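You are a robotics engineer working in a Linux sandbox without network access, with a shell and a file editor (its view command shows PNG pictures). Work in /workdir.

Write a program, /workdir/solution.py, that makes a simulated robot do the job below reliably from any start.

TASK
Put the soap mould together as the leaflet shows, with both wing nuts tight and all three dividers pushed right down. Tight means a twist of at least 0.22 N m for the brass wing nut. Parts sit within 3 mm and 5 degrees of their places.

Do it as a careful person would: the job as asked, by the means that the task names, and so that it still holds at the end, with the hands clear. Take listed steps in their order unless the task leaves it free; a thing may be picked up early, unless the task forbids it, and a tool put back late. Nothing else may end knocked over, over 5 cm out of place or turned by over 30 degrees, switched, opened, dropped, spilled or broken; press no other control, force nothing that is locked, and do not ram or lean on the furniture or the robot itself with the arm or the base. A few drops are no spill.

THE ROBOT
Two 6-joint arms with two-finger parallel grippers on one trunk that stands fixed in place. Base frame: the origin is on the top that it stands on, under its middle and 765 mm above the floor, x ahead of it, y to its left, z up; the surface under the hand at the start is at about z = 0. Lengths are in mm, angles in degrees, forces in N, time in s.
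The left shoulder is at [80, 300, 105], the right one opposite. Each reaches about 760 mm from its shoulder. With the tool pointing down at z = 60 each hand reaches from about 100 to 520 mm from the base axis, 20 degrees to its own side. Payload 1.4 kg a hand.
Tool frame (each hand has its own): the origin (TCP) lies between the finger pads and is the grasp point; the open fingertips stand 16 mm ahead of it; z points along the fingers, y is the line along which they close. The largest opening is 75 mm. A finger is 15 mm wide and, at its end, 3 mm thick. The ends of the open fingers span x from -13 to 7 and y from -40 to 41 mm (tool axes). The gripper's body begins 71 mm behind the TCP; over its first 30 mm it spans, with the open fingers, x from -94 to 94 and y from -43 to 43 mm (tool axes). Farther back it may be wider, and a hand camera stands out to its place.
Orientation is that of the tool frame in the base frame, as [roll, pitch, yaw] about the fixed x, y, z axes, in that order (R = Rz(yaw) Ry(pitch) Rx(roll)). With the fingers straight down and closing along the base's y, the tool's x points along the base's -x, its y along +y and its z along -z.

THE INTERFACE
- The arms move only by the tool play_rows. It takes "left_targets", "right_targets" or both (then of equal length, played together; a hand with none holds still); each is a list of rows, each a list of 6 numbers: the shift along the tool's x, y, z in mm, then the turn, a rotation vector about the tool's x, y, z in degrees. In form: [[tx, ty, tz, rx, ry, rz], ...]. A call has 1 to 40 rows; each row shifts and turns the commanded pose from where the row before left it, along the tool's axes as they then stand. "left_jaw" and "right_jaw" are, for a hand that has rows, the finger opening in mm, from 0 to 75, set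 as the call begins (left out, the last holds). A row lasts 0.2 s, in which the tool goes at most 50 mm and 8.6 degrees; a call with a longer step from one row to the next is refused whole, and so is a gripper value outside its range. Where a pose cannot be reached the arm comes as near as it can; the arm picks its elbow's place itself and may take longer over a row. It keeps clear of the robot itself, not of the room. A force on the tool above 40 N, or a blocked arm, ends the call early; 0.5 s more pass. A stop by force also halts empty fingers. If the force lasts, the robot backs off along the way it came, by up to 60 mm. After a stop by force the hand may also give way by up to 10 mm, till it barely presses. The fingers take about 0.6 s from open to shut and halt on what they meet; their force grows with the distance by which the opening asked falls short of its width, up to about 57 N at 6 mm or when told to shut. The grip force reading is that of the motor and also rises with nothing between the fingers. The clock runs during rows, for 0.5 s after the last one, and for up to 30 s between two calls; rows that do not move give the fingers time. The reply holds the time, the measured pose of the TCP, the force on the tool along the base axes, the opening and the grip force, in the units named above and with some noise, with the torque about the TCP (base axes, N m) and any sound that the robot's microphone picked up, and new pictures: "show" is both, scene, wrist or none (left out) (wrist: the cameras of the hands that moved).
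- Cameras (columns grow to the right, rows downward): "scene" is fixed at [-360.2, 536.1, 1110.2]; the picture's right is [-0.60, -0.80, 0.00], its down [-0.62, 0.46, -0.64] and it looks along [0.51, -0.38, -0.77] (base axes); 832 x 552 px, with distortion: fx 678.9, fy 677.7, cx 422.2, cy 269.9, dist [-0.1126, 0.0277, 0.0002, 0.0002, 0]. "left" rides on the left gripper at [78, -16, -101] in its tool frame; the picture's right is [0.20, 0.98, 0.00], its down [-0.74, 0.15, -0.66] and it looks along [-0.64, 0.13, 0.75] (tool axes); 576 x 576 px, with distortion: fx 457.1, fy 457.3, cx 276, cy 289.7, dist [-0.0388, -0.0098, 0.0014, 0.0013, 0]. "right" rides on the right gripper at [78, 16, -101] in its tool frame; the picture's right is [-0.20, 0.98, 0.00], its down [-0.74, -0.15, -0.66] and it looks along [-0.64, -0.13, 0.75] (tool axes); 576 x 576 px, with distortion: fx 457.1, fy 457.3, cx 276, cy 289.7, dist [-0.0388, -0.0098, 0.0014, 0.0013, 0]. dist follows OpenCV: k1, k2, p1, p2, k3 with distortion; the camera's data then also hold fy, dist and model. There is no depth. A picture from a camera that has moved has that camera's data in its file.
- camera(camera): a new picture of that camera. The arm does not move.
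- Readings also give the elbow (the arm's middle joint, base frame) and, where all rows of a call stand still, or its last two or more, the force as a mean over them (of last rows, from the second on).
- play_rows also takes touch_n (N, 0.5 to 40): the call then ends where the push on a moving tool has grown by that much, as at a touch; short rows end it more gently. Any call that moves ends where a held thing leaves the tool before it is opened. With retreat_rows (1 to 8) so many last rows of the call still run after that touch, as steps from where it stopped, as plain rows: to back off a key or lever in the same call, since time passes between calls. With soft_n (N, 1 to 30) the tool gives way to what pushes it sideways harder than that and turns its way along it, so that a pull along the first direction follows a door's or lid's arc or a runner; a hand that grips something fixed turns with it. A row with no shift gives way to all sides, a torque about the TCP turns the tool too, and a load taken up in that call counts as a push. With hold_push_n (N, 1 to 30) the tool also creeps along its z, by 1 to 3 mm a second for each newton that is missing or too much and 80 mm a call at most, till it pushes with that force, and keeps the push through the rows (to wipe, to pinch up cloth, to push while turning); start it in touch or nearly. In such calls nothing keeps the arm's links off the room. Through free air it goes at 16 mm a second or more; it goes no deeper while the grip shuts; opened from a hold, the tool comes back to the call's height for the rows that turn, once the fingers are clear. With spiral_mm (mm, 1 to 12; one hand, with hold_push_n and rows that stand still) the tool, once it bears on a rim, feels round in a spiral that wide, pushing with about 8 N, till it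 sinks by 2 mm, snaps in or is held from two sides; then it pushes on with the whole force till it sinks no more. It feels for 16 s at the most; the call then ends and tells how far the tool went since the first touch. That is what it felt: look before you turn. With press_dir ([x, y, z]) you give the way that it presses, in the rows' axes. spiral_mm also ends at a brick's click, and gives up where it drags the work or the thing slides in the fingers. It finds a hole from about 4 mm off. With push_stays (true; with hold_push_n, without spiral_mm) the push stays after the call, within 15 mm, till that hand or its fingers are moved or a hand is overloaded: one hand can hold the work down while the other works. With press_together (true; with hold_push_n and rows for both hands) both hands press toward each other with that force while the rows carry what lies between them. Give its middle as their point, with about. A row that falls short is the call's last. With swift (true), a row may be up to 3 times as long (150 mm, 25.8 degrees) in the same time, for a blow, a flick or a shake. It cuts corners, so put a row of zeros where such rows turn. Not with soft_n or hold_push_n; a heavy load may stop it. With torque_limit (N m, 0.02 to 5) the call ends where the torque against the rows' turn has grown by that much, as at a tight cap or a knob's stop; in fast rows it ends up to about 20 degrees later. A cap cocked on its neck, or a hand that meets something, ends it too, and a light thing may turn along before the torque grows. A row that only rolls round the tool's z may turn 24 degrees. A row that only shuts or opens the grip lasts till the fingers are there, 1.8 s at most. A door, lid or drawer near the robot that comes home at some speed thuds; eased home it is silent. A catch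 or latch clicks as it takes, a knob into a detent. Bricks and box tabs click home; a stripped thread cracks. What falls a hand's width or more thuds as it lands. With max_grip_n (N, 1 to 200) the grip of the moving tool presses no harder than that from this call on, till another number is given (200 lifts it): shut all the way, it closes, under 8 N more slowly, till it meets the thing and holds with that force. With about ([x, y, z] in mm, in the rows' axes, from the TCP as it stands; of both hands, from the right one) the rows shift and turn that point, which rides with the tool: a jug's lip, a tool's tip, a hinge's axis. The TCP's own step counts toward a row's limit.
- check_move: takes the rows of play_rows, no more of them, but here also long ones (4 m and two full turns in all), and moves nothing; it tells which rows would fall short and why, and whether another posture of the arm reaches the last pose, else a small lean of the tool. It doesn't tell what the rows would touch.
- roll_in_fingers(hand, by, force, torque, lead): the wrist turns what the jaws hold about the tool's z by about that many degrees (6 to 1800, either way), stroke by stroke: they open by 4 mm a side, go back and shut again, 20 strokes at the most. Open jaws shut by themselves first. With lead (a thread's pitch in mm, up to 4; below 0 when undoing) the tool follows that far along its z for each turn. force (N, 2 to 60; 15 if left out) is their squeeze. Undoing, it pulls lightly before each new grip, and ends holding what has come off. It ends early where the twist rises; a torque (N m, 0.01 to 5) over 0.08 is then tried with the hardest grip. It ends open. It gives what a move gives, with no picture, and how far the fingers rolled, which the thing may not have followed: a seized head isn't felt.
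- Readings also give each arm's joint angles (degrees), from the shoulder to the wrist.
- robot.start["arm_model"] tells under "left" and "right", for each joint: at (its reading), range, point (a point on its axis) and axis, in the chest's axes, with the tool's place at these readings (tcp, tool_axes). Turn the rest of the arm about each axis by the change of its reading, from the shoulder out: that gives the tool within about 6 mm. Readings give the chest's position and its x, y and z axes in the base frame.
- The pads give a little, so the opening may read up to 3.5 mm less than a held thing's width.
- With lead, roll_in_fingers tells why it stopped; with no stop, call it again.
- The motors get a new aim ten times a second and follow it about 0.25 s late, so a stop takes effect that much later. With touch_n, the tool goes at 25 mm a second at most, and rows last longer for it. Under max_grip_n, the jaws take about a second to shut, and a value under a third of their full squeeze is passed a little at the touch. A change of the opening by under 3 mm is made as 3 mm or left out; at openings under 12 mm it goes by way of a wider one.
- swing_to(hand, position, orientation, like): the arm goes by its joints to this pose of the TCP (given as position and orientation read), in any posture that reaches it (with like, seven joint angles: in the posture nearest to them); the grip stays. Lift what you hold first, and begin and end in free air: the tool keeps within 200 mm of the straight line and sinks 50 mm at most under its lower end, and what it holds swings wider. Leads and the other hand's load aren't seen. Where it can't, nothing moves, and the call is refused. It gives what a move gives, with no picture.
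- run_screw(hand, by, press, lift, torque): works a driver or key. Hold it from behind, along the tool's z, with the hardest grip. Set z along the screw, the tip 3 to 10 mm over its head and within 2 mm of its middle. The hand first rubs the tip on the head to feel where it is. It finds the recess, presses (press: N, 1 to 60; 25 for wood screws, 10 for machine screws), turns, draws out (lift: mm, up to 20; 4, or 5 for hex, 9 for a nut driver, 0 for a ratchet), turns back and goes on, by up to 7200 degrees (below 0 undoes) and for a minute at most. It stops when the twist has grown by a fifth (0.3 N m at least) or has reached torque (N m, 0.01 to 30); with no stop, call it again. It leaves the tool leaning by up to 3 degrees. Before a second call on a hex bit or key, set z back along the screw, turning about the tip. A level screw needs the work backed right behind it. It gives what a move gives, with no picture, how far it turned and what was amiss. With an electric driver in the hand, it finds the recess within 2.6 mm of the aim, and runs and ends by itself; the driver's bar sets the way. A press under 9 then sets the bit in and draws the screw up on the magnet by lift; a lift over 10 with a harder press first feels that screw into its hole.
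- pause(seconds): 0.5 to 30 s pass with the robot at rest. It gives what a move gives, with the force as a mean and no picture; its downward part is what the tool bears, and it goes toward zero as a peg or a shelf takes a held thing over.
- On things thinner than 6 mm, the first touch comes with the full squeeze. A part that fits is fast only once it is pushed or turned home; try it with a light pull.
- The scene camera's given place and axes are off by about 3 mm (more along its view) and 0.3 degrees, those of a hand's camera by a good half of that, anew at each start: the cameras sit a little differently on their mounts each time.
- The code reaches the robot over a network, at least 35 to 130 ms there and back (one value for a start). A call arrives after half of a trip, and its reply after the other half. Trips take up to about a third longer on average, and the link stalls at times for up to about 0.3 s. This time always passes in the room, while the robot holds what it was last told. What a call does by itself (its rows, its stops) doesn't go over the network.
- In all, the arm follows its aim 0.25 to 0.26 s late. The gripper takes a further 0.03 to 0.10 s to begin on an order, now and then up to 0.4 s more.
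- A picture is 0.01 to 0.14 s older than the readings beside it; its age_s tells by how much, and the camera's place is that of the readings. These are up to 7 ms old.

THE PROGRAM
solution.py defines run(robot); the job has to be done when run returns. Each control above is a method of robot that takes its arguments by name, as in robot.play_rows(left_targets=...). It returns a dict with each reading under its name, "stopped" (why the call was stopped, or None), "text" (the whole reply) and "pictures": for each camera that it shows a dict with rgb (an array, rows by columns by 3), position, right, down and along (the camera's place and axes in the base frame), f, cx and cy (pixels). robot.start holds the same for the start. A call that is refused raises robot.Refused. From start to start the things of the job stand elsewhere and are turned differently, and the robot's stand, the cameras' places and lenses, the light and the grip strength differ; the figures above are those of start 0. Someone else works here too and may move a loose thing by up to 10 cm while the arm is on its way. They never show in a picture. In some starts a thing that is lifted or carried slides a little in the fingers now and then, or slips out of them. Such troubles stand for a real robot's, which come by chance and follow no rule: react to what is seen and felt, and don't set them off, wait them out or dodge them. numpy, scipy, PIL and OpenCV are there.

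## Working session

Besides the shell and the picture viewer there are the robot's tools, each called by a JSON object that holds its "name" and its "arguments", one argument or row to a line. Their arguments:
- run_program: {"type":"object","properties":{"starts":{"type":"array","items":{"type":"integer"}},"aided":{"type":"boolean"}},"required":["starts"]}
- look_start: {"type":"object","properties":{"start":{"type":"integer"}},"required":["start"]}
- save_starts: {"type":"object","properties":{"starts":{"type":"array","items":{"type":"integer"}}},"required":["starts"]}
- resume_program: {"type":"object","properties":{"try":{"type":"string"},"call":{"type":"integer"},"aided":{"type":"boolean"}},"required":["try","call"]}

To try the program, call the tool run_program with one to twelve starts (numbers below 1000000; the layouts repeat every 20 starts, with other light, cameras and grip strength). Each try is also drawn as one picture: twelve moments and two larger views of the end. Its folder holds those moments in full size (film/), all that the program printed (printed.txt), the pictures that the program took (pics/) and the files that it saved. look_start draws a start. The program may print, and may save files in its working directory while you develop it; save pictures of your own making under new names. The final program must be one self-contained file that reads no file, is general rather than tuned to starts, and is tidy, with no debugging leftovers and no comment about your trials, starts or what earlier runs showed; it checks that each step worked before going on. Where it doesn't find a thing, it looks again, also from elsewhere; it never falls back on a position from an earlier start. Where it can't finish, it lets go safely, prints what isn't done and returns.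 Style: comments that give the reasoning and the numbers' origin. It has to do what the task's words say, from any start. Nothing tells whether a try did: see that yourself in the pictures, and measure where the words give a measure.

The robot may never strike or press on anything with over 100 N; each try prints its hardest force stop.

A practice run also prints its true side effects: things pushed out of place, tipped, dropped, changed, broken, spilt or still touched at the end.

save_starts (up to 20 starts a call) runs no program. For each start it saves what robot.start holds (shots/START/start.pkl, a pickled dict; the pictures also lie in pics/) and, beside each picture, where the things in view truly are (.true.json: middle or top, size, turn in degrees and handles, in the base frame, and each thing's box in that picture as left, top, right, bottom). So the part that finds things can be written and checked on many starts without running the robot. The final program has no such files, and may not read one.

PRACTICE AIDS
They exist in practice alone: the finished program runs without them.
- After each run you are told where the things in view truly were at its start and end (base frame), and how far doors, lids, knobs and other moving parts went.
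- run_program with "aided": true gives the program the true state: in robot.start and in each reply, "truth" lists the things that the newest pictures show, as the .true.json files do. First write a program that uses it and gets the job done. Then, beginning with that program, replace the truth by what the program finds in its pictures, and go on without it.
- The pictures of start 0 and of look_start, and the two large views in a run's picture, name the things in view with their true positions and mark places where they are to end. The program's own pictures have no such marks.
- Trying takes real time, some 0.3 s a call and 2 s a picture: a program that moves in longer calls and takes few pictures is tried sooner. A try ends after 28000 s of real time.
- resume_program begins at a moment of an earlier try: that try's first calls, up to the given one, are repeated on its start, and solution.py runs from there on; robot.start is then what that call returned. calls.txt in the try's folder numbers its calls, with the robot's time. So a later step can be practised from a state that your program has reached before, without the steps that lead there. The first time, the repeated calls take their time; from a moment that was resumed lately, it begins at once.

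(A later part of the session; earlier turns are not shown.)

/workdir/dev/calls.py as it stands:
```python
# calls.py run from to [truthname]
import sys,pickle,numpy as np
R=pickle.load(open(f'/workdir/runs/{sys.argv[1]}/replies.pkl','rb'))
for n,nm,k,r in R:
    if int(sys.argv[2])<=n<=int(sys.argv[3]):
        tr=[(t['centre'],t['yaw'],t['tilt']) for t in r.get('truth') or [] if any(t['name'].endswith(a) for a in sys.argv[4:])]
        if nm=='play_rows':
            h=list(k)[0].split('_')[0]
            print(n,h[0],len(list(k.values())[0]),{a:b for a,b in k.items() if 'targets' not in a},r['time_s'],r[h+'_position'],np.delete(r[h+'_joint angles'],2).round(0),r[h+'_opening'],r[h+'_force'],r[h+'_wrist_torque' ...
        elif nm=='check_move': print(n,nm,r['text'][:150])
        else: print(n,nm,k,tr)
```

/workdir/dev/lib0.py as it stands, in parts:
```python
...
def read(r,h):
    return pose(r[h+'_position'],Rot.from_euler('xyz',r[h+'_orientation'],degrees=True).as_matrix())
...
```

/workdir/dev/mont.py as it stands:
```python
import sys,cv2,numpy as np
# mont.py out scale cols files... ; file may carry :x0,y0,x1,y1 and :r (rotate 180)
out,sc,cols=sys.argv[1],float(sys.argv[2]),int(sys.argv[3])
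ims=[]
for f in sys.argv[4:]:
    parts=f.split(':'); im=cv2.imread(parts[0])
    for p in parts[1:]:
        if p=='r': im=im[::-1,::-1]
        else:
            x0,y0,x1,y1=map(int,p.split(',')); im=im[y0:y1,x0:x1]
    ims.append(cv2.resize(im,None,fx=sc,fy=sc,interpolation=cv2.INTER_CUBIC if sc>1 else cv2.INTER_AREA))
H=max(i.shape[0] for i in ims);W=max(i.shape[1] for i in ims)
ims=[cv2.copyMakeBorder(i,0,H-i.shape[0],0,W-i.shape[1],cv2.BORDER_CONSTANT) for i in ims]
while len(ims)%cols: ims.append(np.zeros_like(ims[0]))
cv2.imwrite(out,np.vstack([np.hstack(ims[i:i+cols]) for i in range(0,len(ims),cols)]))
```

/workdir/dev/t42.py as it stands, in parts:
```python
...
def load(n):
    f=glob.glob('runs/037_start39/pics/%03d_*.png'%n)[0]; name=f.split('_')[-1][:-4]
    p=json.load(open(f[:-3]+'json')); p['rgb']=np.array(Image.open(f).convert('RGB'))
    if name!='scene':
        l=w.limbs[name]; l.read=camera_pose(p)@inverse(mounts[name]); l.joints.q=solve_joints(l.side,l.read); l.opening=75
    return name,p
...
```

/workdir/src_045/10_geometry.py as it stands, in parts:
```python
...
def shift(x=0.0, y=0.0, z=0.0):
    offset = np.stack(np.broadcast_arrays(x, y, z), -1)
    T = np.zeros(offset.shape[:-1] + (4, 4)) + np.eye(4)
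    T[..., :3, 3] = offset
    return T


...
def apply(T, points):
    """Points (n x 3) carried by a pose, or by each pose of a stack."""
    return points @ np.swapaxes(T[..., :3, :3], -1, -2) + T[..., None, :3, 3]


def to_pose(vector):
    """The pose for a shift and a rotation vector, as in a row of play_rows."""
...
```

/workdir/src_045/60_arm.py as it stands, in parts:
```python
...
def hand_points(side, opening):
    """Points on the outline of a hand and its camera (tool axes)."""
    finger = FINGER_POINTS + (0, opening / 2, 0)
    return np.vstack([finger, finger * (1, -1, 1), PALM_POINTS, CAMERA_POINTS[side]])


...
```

{"name": "run_program", "arguments": {
  "starts": [82,86,104,114,115,116,117,118,119,120,121,123],
  "aided": true
}}

```text
start 82: the program ran to its end; ended at 1786 s after 1017 calls; force stops 0; side effects: none; picture: runs/045_start82/film.png
truly, at the start (base frame, mm): soap mould base middle [308.0, 56.0, 46.0], turned -90.0 degrees; soap mould side middle [336.0, 406.0, 38.0], turned 0.0 degrees; soap mould end middle [373.0, -152.0, 36.0], turned -87.0 degrees; short soap divider middle [282.0, -297.0, 42.0], turned 3.0 degrees; soap mould side middle [336.0, 336.0, 38.0], turned 0.0 degrees; soap mould end middle [378.0, -222.0, 36.0], turned -87.0 degrees; short soap divider middle [407.0, -290.0, 42.0], turned 3.0 degrees; long soap divider middle [337.0, 266.0, 42.0], turned 0.0 degrees; brass wing nut middle [212.0, -254.0, 17.0], turned -36.0 degrees; left soap mould parts board middle [336.0, 336.0, 12.0], turned -90.0 degrees; right soap mould parts board middle [337.0, -216.0, 12.0], turned -87.0 degrees; soap mould leaflet middle [578.0, 57.0, 133.0], turned -89.0 degrees
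truly, at the end (base frame, mm): soap mould base middle [309.0, 55.0, 46.0], turned -90.0 degrees; soap mould side middle [360.0, 55.0, 46.0], turned -90.0 degrees; soap mould end middle [309.0, -57.0, 48.0], turned -90.0 degrees; short soap divider middle [282.0, -297.0, 42.0], turned 3.0 degrees; soap mould side middle [258.0, 55.0, 46.0], turned -90.0 degrees; soap mould end middle [309.0, 168.0, 48.0], turned 90.0 degrees; short soap divider middle [407.0, -290.0, 42.0], turned 3.0 degrees; long soap divider middle [309.0, 55.0, 54.0], turned -90.0 degrees; brass wing nut middle [309.0, -67.0, 87.0], turned -138.0 degrees; brass wing nut middle [309.0, 178.0, 87.0], turned 163.0 degrees; left soap mould parts board middle [336.0, 336.0, 12.0], turned -90.0 degrees; right soap mould parts board middle [337.0, -216.0, 12.0], turned -87.0 degrees; soap mould leaflet middle [578.0, 57.0, 133.0], turned -89.0 degrees
Giving up: the short can't be fitted.
Not done: short 2, short 1.

start 86: the program ran to its end; ended at 1772 s after 959 calls; force stops 0; side effects: none; picture: runs/045_start86/film.png
truly, at the start (base frame, mm): soap mould base middle [251.0, 83.0, 46.0], turned -83.0 degrees; soap mould side middle [261.0, 432.0, 38.0], turned 2.0 degrees; soap mould end middle [319.0, -135.0, 36.0], turned -88.0 degrees; short soap divider middle [224.0, -278.0, 42.0], turned 2.0 degrees; soap mould side middle [263.0, 362.0, 38.0], turned 2.0 degrees; soap mould end middle [322.0, -205.0, 36.0], turned -88.0 degrees; short soap divider middle [349.0, -274.0, 42.0], turned 2.0 degrees; long soap divider middle [266.0, 292.0, 42.0], turned 2.0 degrees; brass wing nut middle [151.0, -113.0, 16.0], turned 103.0 degrees; brass wing nut middle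 [203.0, -198.0, 17.0], turned -62.0 degrees; left soap mould parts board middle [263.0, 362.0, 12.0], turned -88.0 degrees; right soap mould parts board middle [281.0, -198.0, 12.0], turned -88.0 degrees; soap mould leaflet middle [512.0, 90.0, 133.0], turned -87.0 degrees; nativity scene ground middle [257.0, 407.0, -209.0], turned 2.0 degrees
truly, at the end (base frame, mm): soap mould base middle [297.0, 26.0, 46.0], turned -139.0 degrees; soap mould side middle [491.0, 31.0, 6.0], turned -103.0 degrees; soap mould end middle [313.0, -199.0, 36.0], turned -94.0 degrees; short soap divider middle [202.0, -330.0, 42.0], turned -5.0 degrees; soap mould side middle [282.0, 44.0, 26.0], turned -146.0 degrees; soap mould end middle [231.0, -103.0, 44.0], turned -124.0 degrees; short soap divider middle [327.0, -340.0, 42.0], turned -5.0 degrees; long soap divider middle [266.0, 292.0, 42.0], turned 2.0 degrees; brass wing nut middle [148.0, -158.0, 15.0], turned 97.0 degrees; brass wing nut middle [190.0, -251.0, 17.0], turned -68.0 degrees; left soap mould parts board middle [263.0, 362.0, 12.0], turned -88.0 degrees; right soap mould parts board middle [268.0, -257.0, 12.0], turned -95.0 degrees; soap mould leaflet middle [626.0, 55.0, 133.0], turned -103.0 degrees
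Giving up: the end can't be fitted.
Not done: end 1, end 2, nut 1, nut 2, long 1, short 2, short 1.

start 104: the program ran to its end; ended at 454 s after 428 calls; force stops 25, the hardest at 56 N; side effects: none; picture: runs/045_start104/film.png
truly, at the start (base frame, mm): soap mould base middle [307.0, 28.0, 46.0], turned -94.0 degrees; soap mould side middle [364.0, 375.0, 38.0], turned -4.0 degrees; soap mould end middle [359.0, -195.0, 36.0], turned -94.0 degrees; short soap divider middle [249.0, -327.0, 42.0], turned -4.0 degrees; soap mould side middle [358.0, 305.0, 38.0], turned -4.0 degrees; soap mould end middle [354.0, -265.0, 36.0], turned -94.0 degrees; short soap divider middle [373.0, -336.0, 42.0], turned -4.0 degrees; long soap divider middle [353.0, 235.0, 42.0], turned -4.0 degrees; brass wing nut middle [211.0, -150.0, 17.0], turned -59.0 degrees; brass wing nut middle [197.0, -288.0, 17.0], turned -171.0 degrees; left soap mould parts board middle [358.0, 305.0, 12.0], turned -94.0 degrees; right soap mould parts board middle [315.0, -253.0, 12.0], turned -94.0 degrees; soap mould leaflet middle [576.0, 7.0, 133.0], turned -93.0 degrees; plain gauze panel middle [431.0, -246.0, -305.0], turned -94.0 degrees; plain gauze panel middle [351.0, -240.0, -305.0], turned -94.0 degrees
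truly, at the end (base frame, mm): soap mould base middle [307.0, 30.0, 46.0], turned -94.0 degrees; soap mould side middle [358.0, 26.0, 46.0], turned -94.0 degrees; soap mould end middle [337.0, -149.0, 16.0], turned -94.0 degrees; short soap divider middle [249.0, -323.0, 42.0], turned -4.0 degrees; soap mould side middle [256.0, 34.0, 46.0], turned -94.0 degrees; soap mould end middle [299.0, -82.0, 48.0], turned -94.0 degrees; short soap divider middle [374.0, -333.0, 42.0], turned -4.0 degrees; long soap divider middle [353.0, 235.0, 42.0], turned -4.0 degrees; brass wing nut middle [212.0, -148.0, 17.0], turned -59.0 degrees; brass wing nut middle [199.0, -285.0, 17.0], turned -171.0 degrees; left soap mould parts board middle [358.0, 305.0, 12.0], turned -94.0 degrees; right soap mould parts board middle [315.0, -250.0, 12.0], turned -94.0 degrees; soap mould leaflet middle [576.0, 7.0, 133.0], turned -93.0 degrees
Giving up: the end can't be fitted.
Not done: end 2, nut 1, nut 2, long 1, short 2, short 1.

start 114: the program ran to its end; ended at 1228 s after 826 calls; force stops 1, the hardest at 40 N; side effects: none; picture: runs/045_start114/film.png
truly, at the start (base frame, mm): soap mould base middle [289.0, 106.0, 46.0], turned -94.0 degrees; soap mould side middle [384.0, 443.0, 38.0], turned -4.0 degrees; soap mould end middle [349.0, -118.0, 36.0], turned -93.0 degrees; short soap divider middle [241.0, -251.0, 42.0], turned -3.0 degrees; soap mould side middle [379.0, 373.0, 38.0], turned -4.0 degrees; soap mould end middle [345.0, -187.0, 36.0], turned -93.0 degrees; short soap divider middle [366.0, -258.0, 42.0], turned -3.0 degrees; long soap divider middle [374.0, 303.0, 42.0], turned -4.0 degrees; brass wing nut middle [214.0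, -107.0, 20.0], turned -93.0 degrees; left soap mould parts board middle [379.0, 373.0, 12.0], turned -94.0 degrees; right soap mould parts board middle [305.0, -177.0, 12.0], turned -93.0 degrees; soap mould leaflet middle [599.0, 77.0, 133.0], turned -93.0 degrees
truly, at the end (base frame, mm): soap mould base middle [293.0, 104.0, 46.0], turned -95.0 degrees; soap mould side middle [343.0, 99.0, 46.0], turned -96.0 degrees; soap mould end middle [303.0, 215.0, 48.0], turned 84.0 degrees; short soap divider middle [290.0, 73.0, 54.0], turned 174.0 degrees; soap mould side middle [242.0, 108.0, 46.0], turned -96.0 degrees; soap mould end middle [282.0, -9.0, 48.0], turned -96.0 degrees; short soap divider middle [295.0, 134.0, 54.0], turned -5.0 degrees; long soap divider middle [293.0, 103.0, 54.0], turned 85.0 degrees; brass wing nut middle [281.0, -18.0, 87.0], turned 98.0 degrees; brass wing nut middle [304.0, 225.0, 87.0], turned -129.0 degrees; left soap mould parts board middle [379.0, 371.0, 12.0], turned -94.0 degrees; right soap mould parts board middle [305.0, -177.0, 12.0], turned -93.0 degrees; soap mould leaflet middle [599.0, 77.0, 133.0], turned -93.0 degrees
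The mould is together.

start 115: the program ran to its end; ended at 1923 s after 1039 calls; force stops 0; side effects: none; picture: runs/045_start115/film.png
truly, at the start (base frame, mm): soap mould base middle [295.0, 93.0, 46.0], turned -95.0 degrees; soap mould side middle [386.0, 433.0, 38.0], turned -7.0 degrees; soap mould end middle [345.0, -132.0, 36.0], turned -95.0 degrees; short soap divider middle [233.0, -262.0, 42.0], turned -5.0 degrees; soap mould side middle [378.0, 363.0, 38.0], turned -7.0 degrees; soap mould end middle [338.0, -201.0, 36.0], turned -95.0 degrees; short soap divider middle [357.0, -273.0, 42.0], turned -5.0 degrees; long soap divider middle [370.0, 294.0, 42.0], turned -7.0 degrees; brass wing nut middle [201.0, -92.0, 17.0], turned -153.0 degrees; brass wing nut middle [221.0, -197.0, 17.0], turned 15.0 degrees; left soap mould parts board middle [378.0, 363.0, 12.0], turned -97.0 degrees; right soap mould parts board middle [299.0, -189.0, 12.0], turned -95.0 degrees; soap mould leaflet middle [584.0, 57.0, 133.0], turned -96.0 degrees
truly, at the end (base frame, mm): soap mould base middle [293.0, 92.0, 46.0], turned -95.0 degrees; soap mould side middle [344.0, 87.0, 46.0], turned -95.0 degrees; soap mould end middle [304.0, 204.0, 48.0], turned 85.0 degrees; short soap divider middle [233.0, -262.0, 42.0], turned -5.0 degrees; soap mould side middle [243.0, 96.0, 46.0], turned -95.0 degrees; soap mould end middle [284.0, -21.0, 48.0], turned -95.0 degrees; short soap divider middle [451.0, -16.0, 53.0], turned 173.0 degrees; long soap divider middle [293.0, 92.0, 54.0], turned -95.0 degrees; brass wing nut middle [305.0, 213.0, 87.0], turned -71.0 degrees; brass wing nut middle [282.0, -30.0, 87.0], turned 111.0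 degrees; left soap mould parts board middle [378.0, 363.0, 12.0], turned -97.0 degrees; right soap mould parts board middle [299.0, -190.0, 12.0], turned -95.0 degrees; soap mould leaflet middle [584.0, 57.0, 133.0], turned -96.0 degrees
Giving up: the short can't be fitted.
Not done: short 2, short 1.

start 116: the program ran to its end; ended at 920 s after 620 calls; force stops 0; side effects: none; picture: runs/045_start116/film.png
truly, at the start (base frame, mm): soap mould base middle [267.0, 91.0, 46.0], turned -90.0 degrees; soap mould side middle [319.0, 433.0, 38.0], turned 0.0 degrees; soap mould end middle [337.0, -126.0, 36.0], turned -90.0 degrees; short soap divider middle [237.0, -266.0, 42.0], turned 0.0 degrees; soap mould side middle [318.0, 363.0, 38.0], turned 0.0 degrees; soap mould end middle [337.0, -196.0, 36.0], turned -90.0 degrees; short soap divider middle [362.0, -266.0, 42.0], turned 0.0 degrees; long soap divider middle [318.0, 293.0, 42.0], turned 0.0 degrees; brass wing nut middle [191.0, -98.0, 17.0], turned -100.0 degrees; brass wing nut middle [224.0, -175.0, 17.0], turned -99.0 degrees; left soap mould parts board middle [318.0, 363.0, 12.0], turned -90.0 degrees; right soap mould parts board middle [297.0, -188.0, 12.0], turned -90.0 degrees; soap mould leaflet middle [556.0, 81.0, 133.0], turned -89.0 degrees
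truly, at the end (base frame, mm): soap mould base middle [270.0, 92.0, 46.0], turned -90.0 degrees; soap mould side middle [219.0, 91.0, 46.0], turned -90.0 degrees; soap mould end middle [270.0, -21.0, 48.0], turned -90.0 degrees; short soap divider middle [270.0, 60.0, 54.0], turned 180.0 degrees; soap mould side middle [321.0, 91.0, 46.0], turned -90.0 degrees; soap mould end middle [270.0, 204.0, 48.0], turned 90.0 degrees; short soap divider middle [270.0, 123.0, 54.0], turned 0.0 degrees; long soap divider middle [270.0, 92.0, 54.0], turned -90.0 degrees; brass wing nut middle [270.0, 214.0, 87.0], turned -38.0 degrees; brass wing nut middle [270.0, -30.0, 87.0], turned -44.0 degrees; left soap mould parts board middle [318.0, 363.0, 12.0], turned -90.0 degrees; right soap mould parts board middle [297.0, -188.0, 12.0], turned -90.0 degrees; soap mould leaflet middle [556.0, 81.0, 133.0], turned -89.0 degrees
The mould is together.

start 117: the program ran to its end; ended at 1829 s after 957 calls; force stops 0; side effects: none; picture: runs/045_start117/film.png
truly, at the start (base frame, mm): soap mould base middle [295.0, 23.0, 46.0], turned -84.0 degrees; soap mould side middle [295.0, 369.0, 38.0], turned 5.0 degrees; soap mould end middle [386.0, -188.0, 36.0], turned -84.0 degrees; short soap divider middle [300.0, -336.0, 42.0], turned 6.0 degrees; soap mould side middle [302.0, 299.0, 38.0], turned 5.0 degrees; soap mould end middle [392.0, -257.0, 36.0], turned -84.0 degrees; short soap divider middle [424.0, -324.0, 42.0], turned 6.0 degrees; long soap divider middle [308.0, 230.0, 42.0], turned 5.0 degrees; brass wing nut middle [203.0, -169.0, 17.0], turned -62.0 degrees; brass wing nut middle [244.0, -237.0, 17.0], turned -55.0 degrees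; right soap mould parts board middle [352.0, -253.0, 12.0], turned -84.0 degrees; left soap mould parts board middle [301.0, 299.0, 12.0], turned -85.0 degrees; soap mould leaflet middle [567.0, 43.0, 133.0], turned -83.0 degrees
truly, at the end (base frame, mm): soap mould base middle [298.0, 23.0, 46.0], turned -84.0 degrees; soap mould side middle [247.0, 17.0, 46.0], turned -84.0 degrees; soap mould end middle [286.0, 135.0, 48.0], turned 96.0 degrees; short soap divider middle [300.0, -336.0, 42.0], turned 6.0 degrees; soap mould side middle [348.0, 28.0, 46.0], turned -84.0 degrees; long soap divider middle [297.0, 23.0, 54.0], turned -84.0 degrees; brass wing nut middle [286.0, 144.0, 87.0], turned -85.0 degrees; left soap mould parts board middle [301.0, 299.0, 12.0], turned -85.0 degrees; right soap mould parts board middle [352.0, -253.0, 12.0], turned -84.0 degrees; soap mould leaflet middle [568.0, 43.0, 133.0], turned -83.0 degrees
Giving up: the short can't be fitted.
Not done: short 2, short 1.

start 118: the program ran to its end; ended at 1015 s after 709 calls; force stops 0; side effects: none; picture: runs/045_start118/film.png
truly, at the start (base frame, mm): soap mould base middle [305.0, 80.0, 46.0], turned -97.0 degrees; soap mould side middle [375.0, 424.0, 38.0], turned -7.0 degrees; soap mould end middle [349.0, -145.0, 36.0], turned -97.0 degrees; short soap divider middle [233.0, -272.0, 42.0], turned -7.0 degrees; soap mould side middle [367.0, 355.0, 38.0], turned -7.0 degrees; soap mould end middle [340.0, -215.0, 36.0], turned -97.0 degrees; short soap divider middle [357.0, -287.0, 42.0], turned -7.0 degrees; long soap divider middle [359.0, 285.0, 42.0], turned -7.0 degrees; brass wing nut middle [233.0, -166.0, 17.0], turned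 101.0 degrees; left soap mould parts board middle [367.0, 355.0, 12.0], turned -97.0 degrees; right soap mould parts board middle [302.0, -202.0, 12.0], turned -97.0 degrees; soap mould leaflet middle [573.0, 48.0, 133.0], turned -96.0 degrees; nativity scene ground middle [368.0, 400.0, -209.0], turned -7.0 degrees
truly, at the end (base frame, mm): soap mould base middle [308.0, 81.0, 46.0], turned -96.0 degrees; soap mould side middle [358.0, 75.0, 46.0], turned -96.0 degrees; soap mould end middle [296.0, -31.0, 48.0], turned -96.0 degrees; short soap divider middle [304.0, 50.0, 54.0], turned 174.0 degrees; soap mould side middle [257.0, 86.0, 46.0], turned -96.0 degrees; soap mould end middle [319.0, 192.0, 48.0], turned 84.0 degrees; short soap divider middle [310.0, 111.0, 54.0], turned -6.0 degrees; long soap divider middle [307.0, 80.0, 54.0], turned -96.0 degrees; brass wing nut middle [320.0, 202.0, 87.0], turned -36.0 degrees; brass wing nut middle [295.0, -40.0, 87.0], turned -61.0 degrees; left soap mould parts board middle [367.0, 354.0, 12.0], turned -97.0 degrees; right soap mould parts board middle [302.0, -202.0, 12.0], turned -97.0 degrees; soap mould leaflet middle [573.0, 48.0, 133.0], turned -96.0 degrees; nativity scene ground middle [368.0, 400.0, -209.0], turned -7.0 degrees
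The mould is together.

start 119: the program ran to its end; ended at 1356 s after 885 calls; force stops 0; side effects: none; picture: runs/045_start119/film.png
truly, at the start (base frame, mm): soap mould base middle [286.0, 79.0, 46.0], turned -95.0 degrees; soap mould side middle [346.0, 417.0, 38.0], turned -4.0 degrees; soap mould end middle [336.0, -146.0, 36.0], turned -95.0 degrees; short soap divider middle [224.0, -276.0, 42.0], turned -5.0 degrees; soap mould side middle [341.0, 347.0, 38.0], turned -4.0 degrees; soap mould end middle [330.0, -215.0, 36.0], turned -95.0 degrees; short soap divider middle [349.0, -287.0, 42.0], turned -5.0 degrees; long soap divider middle [336.0, 277.0, 42.0], turned -4.0 degrees; brass wing nut middle [160.0, -139.0, 17.0], turned 161.0 degrees; brass wing nut middle [202.0, -210.0, 17.0], turned 11.0 degrees; left soap mould parts board middle [341.0, 347.0, 12.0], turned -94.0 degrees; right soap mould parts board middle [291.0, -203.0, 12.0], turned -95.0 degrees; soap mould leaflet middle [561.0, 51.0, 133.0], turned -93.0 degrees
truly, at the end (base frame, mm): soap mould base middle [289.0, 79.0, 46.0], turned -94.0 degrees; soap mould side middle [340.0, 75.0, 46.0], turned -94.0 degrees; soap mould end middle [281.0, -33.0, 48.0], turned -94.0 degrees; short soap divider middle [287.0, 47.0, 54.0], turned 176.0 degrees; soap mould side middle [238.0, 83.0, 46.0], turned -94.0 degrees; soap mould end middle [297.0, 191.0, 48.0], turned 86.0 degrees; short soap divider middle [291.0, 109.0, 54.0], turned -4.0 degrees; long soap divider middle [289.0, 79.0, 54.0], turned 86.0 degrees; brass wing nut middle [280.0, -42.0, 87.0], turned -110.0 degrees; brass wing nut middle [298.0, 201.0, 87.0], turned -132.0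 degrees; left soap mould parts board middle [341.0, 349.0, 12.0], turned -94.0 degrees; right soap mould parts board middle [291.0, -204.0, 12.0], turned -95.0 degrees; soap mould leaflet middle [561.0, 51.0, 133.0], turned -93.0 degrees
The mould is together.

start 120: the program ran to its end; ended at 1193 s after 798 calls; force stops 0; side effects: none; picture: runs/045_start120/film.png
truly, at the start (base frame, mm): soap mould base middle [294.0, 11.0, 46.0], turned -87.0 degrees; soap mould side middle [306.0, 361.0, 38.0], turned 3.0 degrees; soap mould end middle [375.0, -204.0, 36.0], turned -87.0 degrees; short soap divider middle [282.0, -349.0, 42.0], turned 3.0 degrees; soap mould side middle [310.0, 292.0, 38.0], turned 3.0 degrees; soap mould end middle [378.0, -274.0, 36.0], turned -87.0 degrees; short soap divider middle [407.0, -342.0, 42.0], turned 3.0 degrees; long soap divider middle [313.0, 222.0, 42.0], turned 3.0 degrees; brass wing nut middle [224.0, -171.0, 16.0], turned 41.0 degrees; brass wing nut middle [235.0, -241.0, 17.0], turned -167.0 degrees; right soap mould parts board middle [338.0, -268.0, 12.0], turned -87.0 degrees; left soap mould parts board middle [309.0, 292.0, 12.0], turned -87.0 degrees; soap mould leaflet middle [564.0, 24.0, 133.0], turned -86.0 degrees
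truly, at the end (base frame, mm): soap mould base middle [301.0, 10.0, 46.0], turned -89.0 degrees; soap mould side middle [250.0, 8.0, 46.0], turned -89.0 degrees; soap mould end middle [299.0, 121.0, 48.0], turned 91.0 degrees; short soap divider middle [301.0, -23.0, 54.0], turned 1.0 degrees; soap mould side middle [352.0, 10.0, 46.0], turned -89.0 degrees; soap mould end middle [302.0, -103.0, 48.0], turned -89.0 degrees; short soap divider middle [300.0, 39.0, 54.0], turned 1.0 degrees; long soap divider middle [301.0, 9.0, 54.0], turned -89.0 degrees; brass wing nut middle [299.0, 132.0, 87.0], turned -38.0 degrees; brass wing nut middle [302.0, -112.0, 87.0], turned -21.0 degrees; left soap mould parts board middle [309.0, 292.0, 12.0], turned -87.0 degrees; right soap mould parts board middle [338.0, -268.0, 12.0], turned -87.0 degrees; soap mould leaflet middle [564.0, 24.0, 133.0], turned -86.0 degrees
The mould is together.

start 121: the program ran to its end; ended at 1975 s after 565 calls; force stops 0; side effects: none; picture: runs/045_start121/film.png
truly, at the start (base frame, mm): soap mould base middle [318.0, 54.0, 46.0], turned -90.0 degrees; soap mould side middle [357.0, 398.0, 38.0], turned -1.0 degrees; soap mould end middle [387.0, -165.0, 36.0], turned -90.0 degrees; short soap divider middle [286.0, -305.0, 42.0], turned 0.0 degrees; soap mould side middle [356.0, 328.0, 38.0], turned -1.0 degrees; soap mould end middle [387.0, -235.0, 36.0], turned -90.0 degrees; short soap divider middle [411.0, -305.0, 42.0], turned 0.0 degrees; long soap divider middle [356.0, 258.0, 42.0], turned -1.0 degrees; brass wing nut middle [226.0, -175.0, 17.0], turned -88.0 degrees; brass wing nut middle [218.0, -264.0, 17.0], turned 167.0 degrees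; left soap mould parts board middle [356.0, 328.0, 12.0], turned -91.0 degrees; right soap mould parts board middle [347.0, -227.0, 12.0], turned -90.0 degrees; soap mould leaflet middle [593.0, 45.0, 133.0], turned -90.0 degrees
truly, at the end (base frame, mm): soap mould base middle [318.0, 54.0, 46.0], turned -90.0 degrees; soap mould side middle [410.0, 185.0, 53.0], turned -69.0 degrees; soap mould end middle [387.0, -165.0, 36.0], turned -90.0 degrees; short soap divider middle [286.0, -305.0, 42.0], turned 0.0 degrees; soap mould side middle [356.0, 328.0, 38.0], turned -1.0 degrees; soap mould end middle [387.0, -235.0, 36.0], turned -90.0 degrees; short soap divider middle [411.0, -305.0, 42.0], turned 0.0 degrees; long soap divider middle [356.0, 259.0, 42.0], turned -1.0 degrees; brass wing nut middle [226.0, -175.0, 17.0], turned -88.0 degrees; brass wing nut middle [218.0, -264.0, 17.0], turned 167.0 degrees; left soap mould parts board middle [356.0, 328.0, 12.0], turned -91.0 degrees; right soap mould parts board middle [347.0, -227.0, 12.0], turned -90.0 degrees; soap mould leaflet middle [593.0, 45.0, 133.0], turned -90.0 degrees
Giving up: the side can't be fitted.
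Not done: side 1, side 2, end 1, end 2, nut 1, nut 2, long 1, short 2, short 1.

start 123: the program ran to its end; ended at 845 s after 567 calls; force stops 0; side effects: none; picture: runs/045_start123/film.png
truly, at the start (base frame, mm): soap mould base middle [266.0, 25.0, 46.0], turned -90.0 degrees; soap mould side middle [302.0, 372.0, 38.0], turned 1.0 degrees; soap mould end middle [335.0, -170.0, 36.0], turned -85.0 degrees; short soap divider middle [224.0, -333.0, 42.0], turned 0.0 degrees; soap mould side middle [304.0, 302.0, 38.0], turned 1.0 degrees; soap mould end middle [324.0, -264.0, 36.0], turned -90.0 degrees; short soap divider middle [349.0, -334.0, 42.0], turned 0.0 degrees; long soap divider middle [305.0, 232.0, 42.0], turned 1.0 degrees; brass wing nut middle [178.0, -157.0, 17.0], turned 118.0 degrees; brass wing nut middle [209.0, -283.0, 17.0], turned -95.0 degrees; left soap mould parts board middle [303.0, 302.0, 12.0], turned -89.0 degrees; right soap mould parts board middle [285.0, -255.0, 12.0], turned -90.0 degrees; soap mould leaflet middle [549.0, 27.0, 133.0], turned -88.0 degrees
truly, at the end (base frame, mm): soap mould base middle [266.0, 25.0, 46.0], turned -90.0 degrees; soap mould side middle [344.0, 27.0, 26.0], turned -90.0 degrees; soap mould end middle [335.0, -170.0, 36.0], turned -85.0 degrees; short soap divider middle [224.0, -333.0, 42.0], turned 0.0 degrees; soap mould side middle [167.0, 45.0, 22.0], turned 102.0 degrees; soap mould end middle [423.0, 376.0, 32.0], turned -42.0 degrees; short soap divider middle [349.0, -334.0, 42.0], turned 0.0 degrees; long soap divider middle [305.0, 232.0, 42.0], turned 1.0 degrees; brass wing nut middle [178.0, -159.0, 17.0], turned 118.0 degrees; brass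 wing nut middle [210.0, -281.0, 17.0], turned -95.0 degrees; left soap mould parts board middle [303.0, 302.0, 12.0], turned -89.0 degrees; right soap mould parts board middle [285.0, -255.0, 12.0], turned -90.0 degrees; soap mould leaflet middle [549.0, 27.0, 133.0], turned -88.0 degrees
Giving up: the side can't be fitted.
Not done: side 1, side 2, end 1, end 2, nut 1, nut 2, long 1, short 2, short 1.
```

```bash
cd /workdir; bash dev/sm.sh 045 | sed -E 's/( \([0-9]+ moved [a-z]+\))+/ (m)/g' | cut -c1-620
```

```text
82:  Lsi0. Lsi0. Ren1 (m) [142 DROP end 10 16] [143 end slipped from the fingers] (m) {559 the held thing left the tool; the commanded pose i} [559 end slipped from the fingers] (m) Lsi0. Ren1. Ren17_ Len0.1 Rnu0w44/11.T02 Rnu24w44/19>w17/56.T02 Llo0.P 1786s 4621s
86:  Lsi0. Lsi0. Ren1 (m) [138 DROP end 10 15] [139 end slipped from the fingers] (m) [307 base is lost] [471 base is lost] (m) [626 base is lost] [781 base is lost] [953 base is lost] 1772s 4327s
104:  Lsi0. Lsi0 [85 left arm fell short] Lsi0. Ren1 (m) [143 DROP end 6 13] [144 end slipped from the fingers] Ren1. Ren5 {197 the force on the tool passed its limit at 50 N (th} [197 right arm was stopped: stopped in] Ren5 {206 the force on the tool passed its limit at 52 N (th} [206 right arm was stopped: stopped in] Ren5 {215 the force on the tool passed its limit at 50 N (th} [215 right arm was stopped: stopped in] Ren5 {224 the force on the tool passed its limit at 50 N (th} [224 right arm was stopped: stopped in] Ren5 {233 the force on the tool passed its limit at 50 N (th} [233 right arm was stopped: stop
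114:  (m) Lsi0w12/0. Lsi0. Ren1 (m) [144 DROP end 5 15] [145 end slipped from the fingers] Ren1. Ren19 (m)_ (m) Len0. Lnu0w44/12.T02 Rnu25w10/19>w44/62.T02 Llo0 (m) [530 DROP long 5 26] [531 long slipped from the fingers] Llo22> (m). {624 the force on the tool passed its limit at 40 N (th}pP Rsh7. Lsh3. Rsh11>>.PPP 1228s 3450s
115:  Lsi0. Lsi0. Ren1 (m) [137 DROP end 5 13] [138 end slipped from the fingers] Ren1. Ren18 (m)_ (m) Len0.1 Rnu8w44/34.T02 Lnu12w0/36 [375 nut holds the fingers 0.0 mm] Rnu25w0/3 [403 nut holds the fingers 0.0 mm] Rnu25w10/10>w44/59.T02 Llo0.P Rsh15 (m) [607 DROP short 12 18] [608 short slipped from the fingers] [817 short is lost] [1033 short is lost] 1923s 4737s
116:  Lsi0. Lsi0. Ren1. Ren13_ Len0. Rnu7w44/48.T02 Rnu25w10/18>w44/62.T02 Llo0.pP Rsh9. Rsh5.PP 920s 2686s
117:  Lsi0. Lsi0. Ren1 (m) [129 DROP end 11 15] [130 end slipped from the fingers] Ren3. Rnu21w44/11> (m) [199 DROP nut 5 9] [200 nut slipped from the fingers] Rnu23w44/9>w17/52.T02 Rnu25w44/1>w17/57.T02 Llo0.P Rsh4 (m) [534 DROP short 12 19] [535 short slipped from the fingers] [736 short is lost] [951 short is lost] 1829s 4579s
118:  Lsi0. Lsi0. Ren1 (m) [141 DROP end 2 16] [142 end slipped from the fingers] Ren1. Ren21 (m)> (m). Lnu23w44/10> (m) [270 DROP nut 3 18] [271 nut slipped from the fingers] Rnu24w10/1>w44/57.T02 Rnu27w10/16 [422 nut has slid in the fingers] Rnu26w44/33>w17/78.T02 Llo0.P Rsh14. Rsh6.PP 1015s 2996s
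119:  Lsi0. Lsi0.1 Ren1 (m) [149 DROP end 5 15] [150 end slipped from the fingers] Ren1. Len22_ [217 left arm would come too near]_ Len2. Lnu19w44/21_ Lnu1w44/19.T02 Rnu25w10/1>w44/56.T02 Llo0 (m) [560 DROP long 8 24] [561 long slipped from the fingers] [569 way to bring the long to] [572 way to bring the long to] [575 way to bring the long to] [578 way to bring the long to] [581 way to bring the long to] [584 way to bring the long to] Llo26 (m) {600 the held thing left the tool; the commanded pose i} [600 long slipped from the fingers] Llo26 (m) {624 the held thing left the tool; the commanded pose i} [624 long 
120:  Lsi0. Lsi0.3 Ren1 (m) [152 DROP end 9 14] [153 end slipped from the fingers] Rsi20>.1 Ren1. Len1 (m) {344 the held thing left the tool; the commanded pose i} [344 end slipped from the fingers] Len10. Lnu10 [404 nut has shifted] Lnu10w44/44.T02 Rnu25w10/29>w44/59.T02 Llo0.P Rsh5. Rsh3.1PP 1193s 3365s
121:  Lsi0 (m) [69 DROP side 11 27] [70 side slipped from the fingers] Lsi20 [167 side isn't where it was] Rsi22 [316 side isn't where it was] Rsi20 [331 side holds the fingers 0.0 mm] [485 way to bring the side to] Rsi20 [558 side isn't where it was] 1975s 4758s
123:  Lsi0. Lsi0. Ren1 (m) [161 DROP end 11 17] [162 end slipped from the fingers] Rsi19> [276 left arm finds no free way]>> (m) [317 left arm finds no free way]>> (m) [357 left arm finds no free way] [357 left arm finds no free way]>> (m) [405 left arm finds no free way]>> (m) [446 left arm finds no free way]>> (m) [488 left arm finds no free way] [488 left arm finds no free way]>> (m) [533 left arm finds no free way]> (m) 844s 2486s
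```

```bash
cd /workdir && sed -n 1,110p dev/hooks.py | grep -n -i "patience\|time" ; for r in 03{0,1,2,3,4,5,6,8,9} 04{0,1,2,3,5}; do n=$(ls -d runs/${r}_* 2>/dev/null | wc -l); echo -n "$r($n): "; grep -l "held thing left" runs/${r}_*/log.txt 2>/dev/null | while read f; do echo -n "$(echo $f | sed 's/.*start//;s/\/.*//')[$(grep -A2 'held thing left' $f | grep -o 'the [a-z]* slipped' | awk '{printf "%s ",$2}')] "; done; echo; done
```

```text
3:import pickle, io, base64, zlib, time, traceback, os
6:_D = dict(calls=0, t=0.0, log=[], replies=[], n=0, truth=None, dir='.', t0=time.time())
20:            _D['calls'] += 1; _D['t'] = r.get('time_s', _D['t'])
27:                    if not k.startswith(('left', 'right', 'chest', 'stopped', 'text', 'time_s', 'truth', 'pictures', 'stops so')): dev('KEY', k, r[k])
50:    dev('CHECKPOINT', label, 'real %.0fs' % (time.time() - _D['t0']))
83:        dev('END real %.0fs' % (time.time() - _D['t0']))
94:Job.PATIENCE = 1750
030(1): 
031(1): 
032(1): 
033(1): 
034(8): 20[end ] 22[end ] 
035(1): 
036(10): 35[end end ] 
038(1): 
039(0): 
040(12): 58[end ] 
041(12): 
042(12): 61[end ] 65[end ] 70[end ] 72[nut ] 76[end ] 
043(12): 70[end ] 76[end ] 89[nut ] 
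045(12): 119[long long long ] 120[end ] 82[end ] 
```

View /workdir/runs/045_start86/film.png

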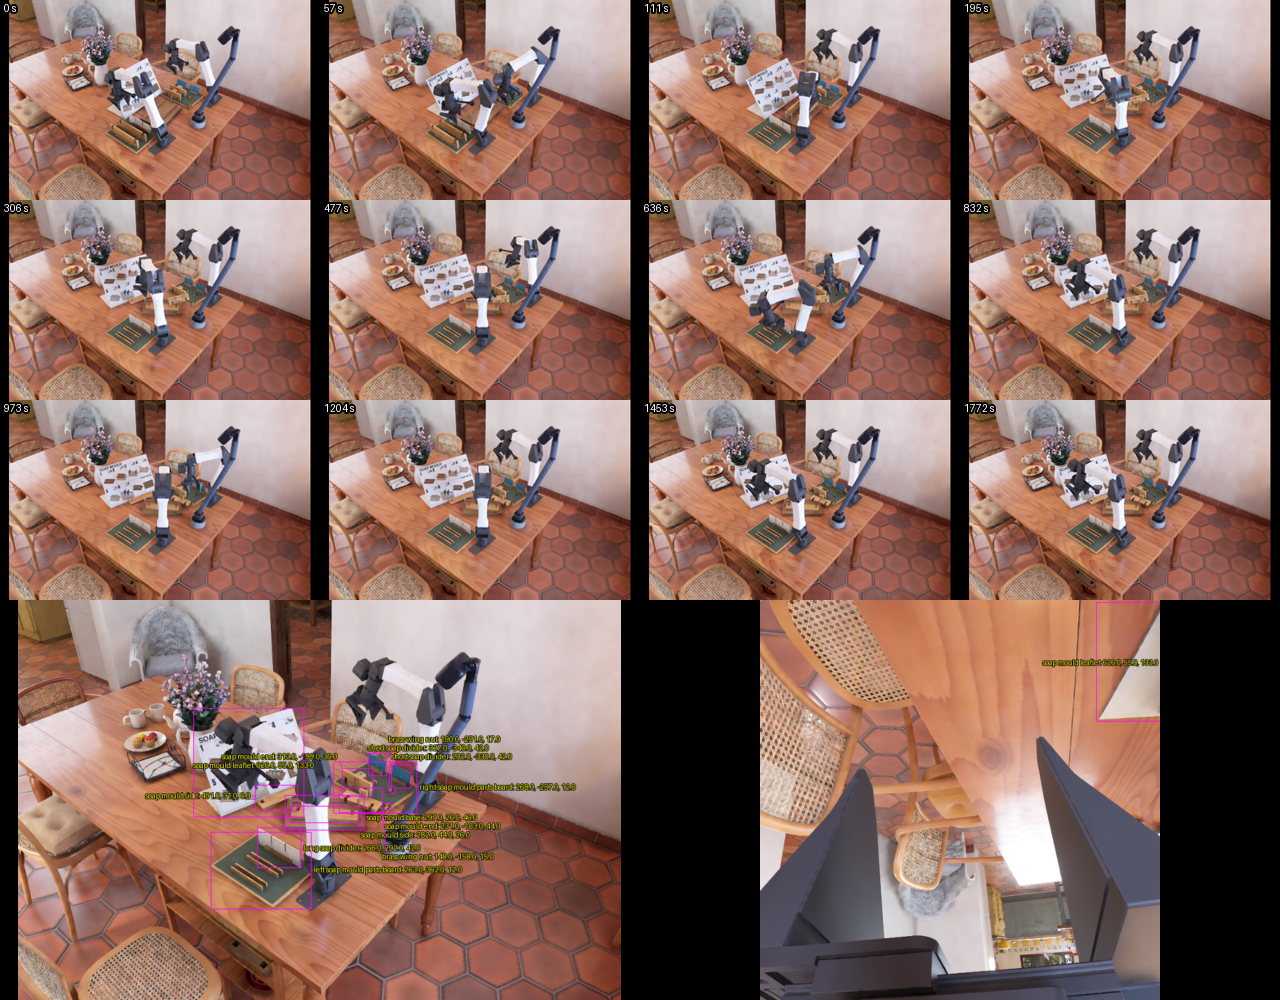

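```bash
cd /workdir && awk '$1>=136 && $1<=215' runs/045_start86/log.txt | cut -c1-210 | head -70
```

```text
137 150s MOVED soap mould end [259.0, -34.0, 181.0] -82.00 -> [265.0, -35.0, 92.0] -83.00 18
138 151s TROUBLE the DROP end 10 15
139 152s TROUBLE the end slipped from the fingers
139 152s CHECKPOINT end_stuck real 471s
143 155s MOVED soap mould side [302.0, 89.0, 46.0] -83.00 -> [306.0, 90.0, 46.0] -83.00 9
144 155s     see right 0.8/0.40 ba:71/0.43 ri:33/0.82 si:45/0.30 si:29/0.14 en:16/0.79 nu:19/0.68
144 155s   find? end [254.0 -33.5 20.0] [270.7 -21.9 54.3] 116.26 -1 [5.4 3.2 2.4 2.1 0.6]
145 155s MOVED soap mould side [306.0, 90.0, 46.0] -83.00 -> [313.0, 91.0, 45.0] -83.00 24
145 155s MOVED soap mould side [206.0, 77.0, 46.0] -83.00 -> [212.0, 78.0, 45.0] -83.00 26
145 155s MOVED soap mould end [273.0, -35.0, 90.0] -83.00 -> [286.0, -32.0, 87.0] -83.00 16
147 171s MOVED soap mould base [251.0, 83.0, 46.0] -83.00 -> [297.0, 26.0, 46.0] -139.00 0
147 171s MOVED soap mould side [313.0, 91.0, 45.0] -83.00 -> [491.0, 31.0, 6.0] -103.00 90
147 171s MOVED soap mould end [319.0, -135.0, 36.0] -88.00 -> [313.0, -199.0, 36.0] -94.00 0
147 171s MOVED short soap divider [224.0, -278.0, 42.0] 2.00 -> [202.0, -330.0, 42.0] -5.00 0
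147 171s MOVED soap mould side [313.0, 91.0, 45.0] -83.00 -> [282.0, 43.0, 38.0] -144.00 63
147 171s MOVED short soap divider [349.0, -274.0, 42.0] 2.00 -> [327.0, -340.0, 42.0] -5.00 0
147 171s MOVED brass wing nut [151.0, -113.0, 16.0] 103.00 -> [148.0, -158.0, 15.0] 97.00 117
147 171s MOVED brass wing nut [204.0, -200.0, 17.0] -62.00 -> [190.0, -251.0, 17.0] -68.00 90
147 171s MOVED right soap mould parts board [281.0, -198.0, 12.0] -88.00 -> [268.0, -257.0, 12.0] -95.00 0
147 171s MOVED soap mould leaflet [512.0, 90.0, 133.0] -87.00 -> [626.0, 55.0, 133.0] -103.00 0
148 171s     see right 0.8/0.26 ba:52/0.05 ri:75/0.12 si:33/0.08 si:15/0.05 en:87/0.08 nu:16/0.00 nu:43/0.07
148 171s   find? end [254.0 -33.5 20.0] [273.8 -22.4 54.2] 67.39 -2 [8.8 1.2 1.1 -0.4 -2.3]
149 171s MOVED soap mould side [282.0, 43.0, 38.0] -144.00 -> [282.0, 44.0, 26.0] -146.00 90
152 187s     see left 0.1/0.01 *ba:80/0.04 ri:28/0.20 si:34/0.02 si:66/0.13 en:15/0.11
159 195s     see left 0.0/0.00 *ba:56/0.11 ri:56/0.25 si:51/0.15 si:28/0.02 en:42/0.25 sh:15/0.25 nu:20/0.10
163 199s     see left 0.0/0.00 ri:24/0.03 si:39/0.04 si:30/0.00 en:18/0.09 nu:14/0.01
163 199s   find? base [246.0 84.8 20.0] [306.5 37.5 45.4] 0.08 -1 [6.6 2.9 1.8 1.3 -0.2]
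167 209s     see left 0.1/0.21 le:21/0.60 si:50/0.22 si:40/0.09
167 209s   find? base [246.0 84.8 20.0] [294.5 28.2 46.7] 0.68 -2 [14.8 14.0 6.5 -1.5 -2.0]
174 219s   find? base [246.0 84.8 20.0] [292.5 29.6 45.2] 0.07 -1 [9.5 9.4 9.3 8.9 8.7]
178 227s     see left 0.5/0.27 le:24/0.63 ri:10/0.15 si:16/0.55 si:62/0.18
178 227s   find? base [292.5 29.6 45.2] [293.1 28.0 45.2] 0.20 -1 [10.0 6.1 5.3 4.3 -10.7]
182 238s     see left 0.1/0.10 ri:79/0.18 si:38/0.11 si:53/0.23 en:34/0.11 nu:26/0.03 nu:29/0.10
182 238s   find? base [292.5 29.6 45.2] [296.8 31.5 45.2] 0.34 -2 [14.6 13.5 12.0 10.7 10.1]
186 246s     see left 0.8/0.35 le:23/0.70 si:63/0.06 si:33/0.08 en:12/0.09
186 246s   find? base [280.0 150.0 20.0] [294.5 26.6 45.4] 0.07 -1 [7.8 7.3 6.4 -15.9 -16.3]
190 253s     see left 0.1/0.05 ri:43/0.15 si:23/0.01 en:38/0.05 nu:29/0.07
190 253s   find? base [280.0 0.0 20.0] [320.1 51.1 45.7] 0.59 -1 [6.0 4.5 1.6 -1.5 -1.7]
194 261s     see left 0.4/0.12 le:16/0.85 si:39/0.05
194 261s   find? base [130.0 150.0 20.0] [212.1 125.1 45.7] 0.65 -1 [0.8 -1.0 -1.4 -7.9 -15.3]
198 267s     see left 0.0/0.02 ri:23/0.12 si:17/0.03 nu:47/0.05
198 267s   find? base [130.0 0.0 20.0] [171.3 -57.5 45.4] 0.04 -1 [-2.9 -4.3 -8.5 -8.9 -9.1]
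202 274s     see left 0.0/0.01 ri:19/0.07 si:46/0.14 si:14/0.03 en:13/0.07
202 274s   find? base [246.0 84.8 20.0] [295.5 31.8 45.4] 0.26 -1 [6.0 4.4 4.2 -0.9 -1.2]
206 284s     see left 0.4/0.13 le:29/0.68 si:63/0.18 si:33/0.10 lo:8/0.79
206 284s   find? base [246.0 84.8 20.0] [289.5 26.0 45.7] 0.17 -2 [-2.3 -3.8 -3.9 -5.1 -7.6]
210 293s     see left 0.8/0.16 le:59/0.74 si:27/0.09 lo:18/0.51
210 293s   find? base [246.0 84.8 20.0] [293.8 27.4 46.6] 0.58 -1 [14.4 13.9 13.2 -24.0 -24.4]
214 301s     see left 0.3/0.25 le:30/0.77 si:35/0.04 lo:11/0.86
214 301s   find? base [430.0 150.0 20.0] [375.4 38.4 45.2] 0.01 -1 [-5.4 -12.7 -14.3 -15.3 -17.3]
```

```bash
cd /workdir && python3 dev/calls.py 045_start86 139 152 | cut -c1-220; python3 - <<'E'
import pickle,numpy as np
exec(open('/workdir/dev/env.py').read())
R=pickle.load(open('/workdir/runs/045_start86/replies.pkl','rb'))
prev=None
for n,nm,k,r in R:
    if n==147:
        print(r['text'][-700:])
        T=shift(*prev['right_position']); T[:3,:3]=Rotation.from_euler('xyz',prev['right_orientation'],degrees=True).as_matrix()
        for row in k['right_targets']:
            T=T@to_pose(np.array(row)); P=apply(T,hand_points(-1,75)); print(T[:3,3].round(),P[P[:,2].argmin()].round(),end=' | ')
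    if nm=='play_rows': prev=r
E
python3 dev/mont.py v/a.png 0.7 4 runs/045_start86/o0144* runs/045_start86/o0148* runs/045_start86/o0152* runs/045_start86/o0159*
```

```text
139 r 1 {} 151.6 [256.2, -52.7, 195.5] [ 52.  -1.  90.  70.  81. -42.] 0.0 [0.3, -0.2, -0.8] 0.04  []
140 r 1 {'right_jaw': 10.0} 152.4 [256.1, -52.6, 195.5] [ 52.  -1.  90.  70.  81. -42.] 10.1 [0.2, 0.3, -0.1] 0.0  []
141 check_move every row is in reach
142 check_move every row is in reach
143 r 8 {'right_jaw': 75.0} 154.9 [260.3, -40.6, 132.3] [ 67.  18.  87.  80. 105. -65.] 75.1 [0.2, -3.2, 3.5] -0.06  []
144 camera {'camera': 'right'} []
145 check_move every row is in reach
146 check_move every row is in reach
147 r 22 {} 171.1 [221.8, -26.8, 116.9] [51. 14. 91. 76. 88. 67.] 75.1 [3.0, 0.2, 1.9] 0.11  []
148 camera {'camera': 'right'} []
149 check_move every row is in reach
150 check_move every row is in reach
151 l 12 {'left_jaw': 75.0} 186.9 [203.8, 141.2, 176.6] [ 49. -15. 105.  75.  88. -12.] 74.5 [0.5, -0.6, -0.4] 0.03  []
152 camera {'camera': 'left'} []
27.0, 234.0]
left_orientation: [179.6, 24.6, -175.4]
left_force: [0.8, -0.6, 2.3]
left_wrist_torque: [0.04, 0.05, 0.0]
left_opening: 21.6
left_grip_force: 0.1
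left_joint angles: [-4.6, 1.5, 0.0, 78.4, 75.4, 90.4, 0.0]
left_elbow: [86.9, 301.9, 369.0]
right_position: [221.8, -26.8, 116.9]
right_orientation: [-179.4, -2.1, 164.0]
right_force: [3.0, 0.2, 1.9]
right_wrist_torque: [-0.09, 0.04, 0.11]
right_opening: 75.1
right_grip_force: 0.1
right_joint angles: [51.1, 14.3, 0.0, 90.7, 76.4, 88.3, 67.0]
right_elbow: [112.9, -234.0, 361.0]
right joints allow a turn about the tool's z of: [40.0, -200.0]
chest position: [0.0, 0.0, 105.1]
chest axes: [[1.0, 0.0, 0.0], [0.0, 1.0, 0.0], [0.0, 0.0, 1.0]]
[259. -45. 132.] [228. -66. 112.] | [257. -49. 131.] [223. -65. 110.] | [254. -52. 130.] [219. -64. 108.] | [251. -55. 129.] [215. -62. 106.] | [248. -57. 128.] [211. -59. 105.] | [244. -59. 127.] [208. -56. 103.] | [241. -59. 125.] [205. -52. 102.] | [238. -60. 124.] [203. -47. 101.] | [235. -59. 123.] [202. -43. 101.] | [232. -58. 123.] [201. -37. 100.] | [229. -57. 122.] [201. -32. 100.] | [226. -55. 121.] [202. -26. 100.] | [224. -52. 121.] [196. -28. 100.] | [223. -49. 121.] [197. -21. 100.] | [222. -46. 121.] [199. -15. 101.] | [221. -42. 121.] [203.  -8. 102.] | [221. -38. 121.] [207.  -2. 102.] | [222. -34. 121.] [212.   4. 103.] | [223. -30. 122.] [217.   9. 105.] | [225. -26. 123.] [218. -65. 105.] | [228. -22. 123.] [216. -59. 106.] | [231. -18. 124.] [225. -56. 106.] | 
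```

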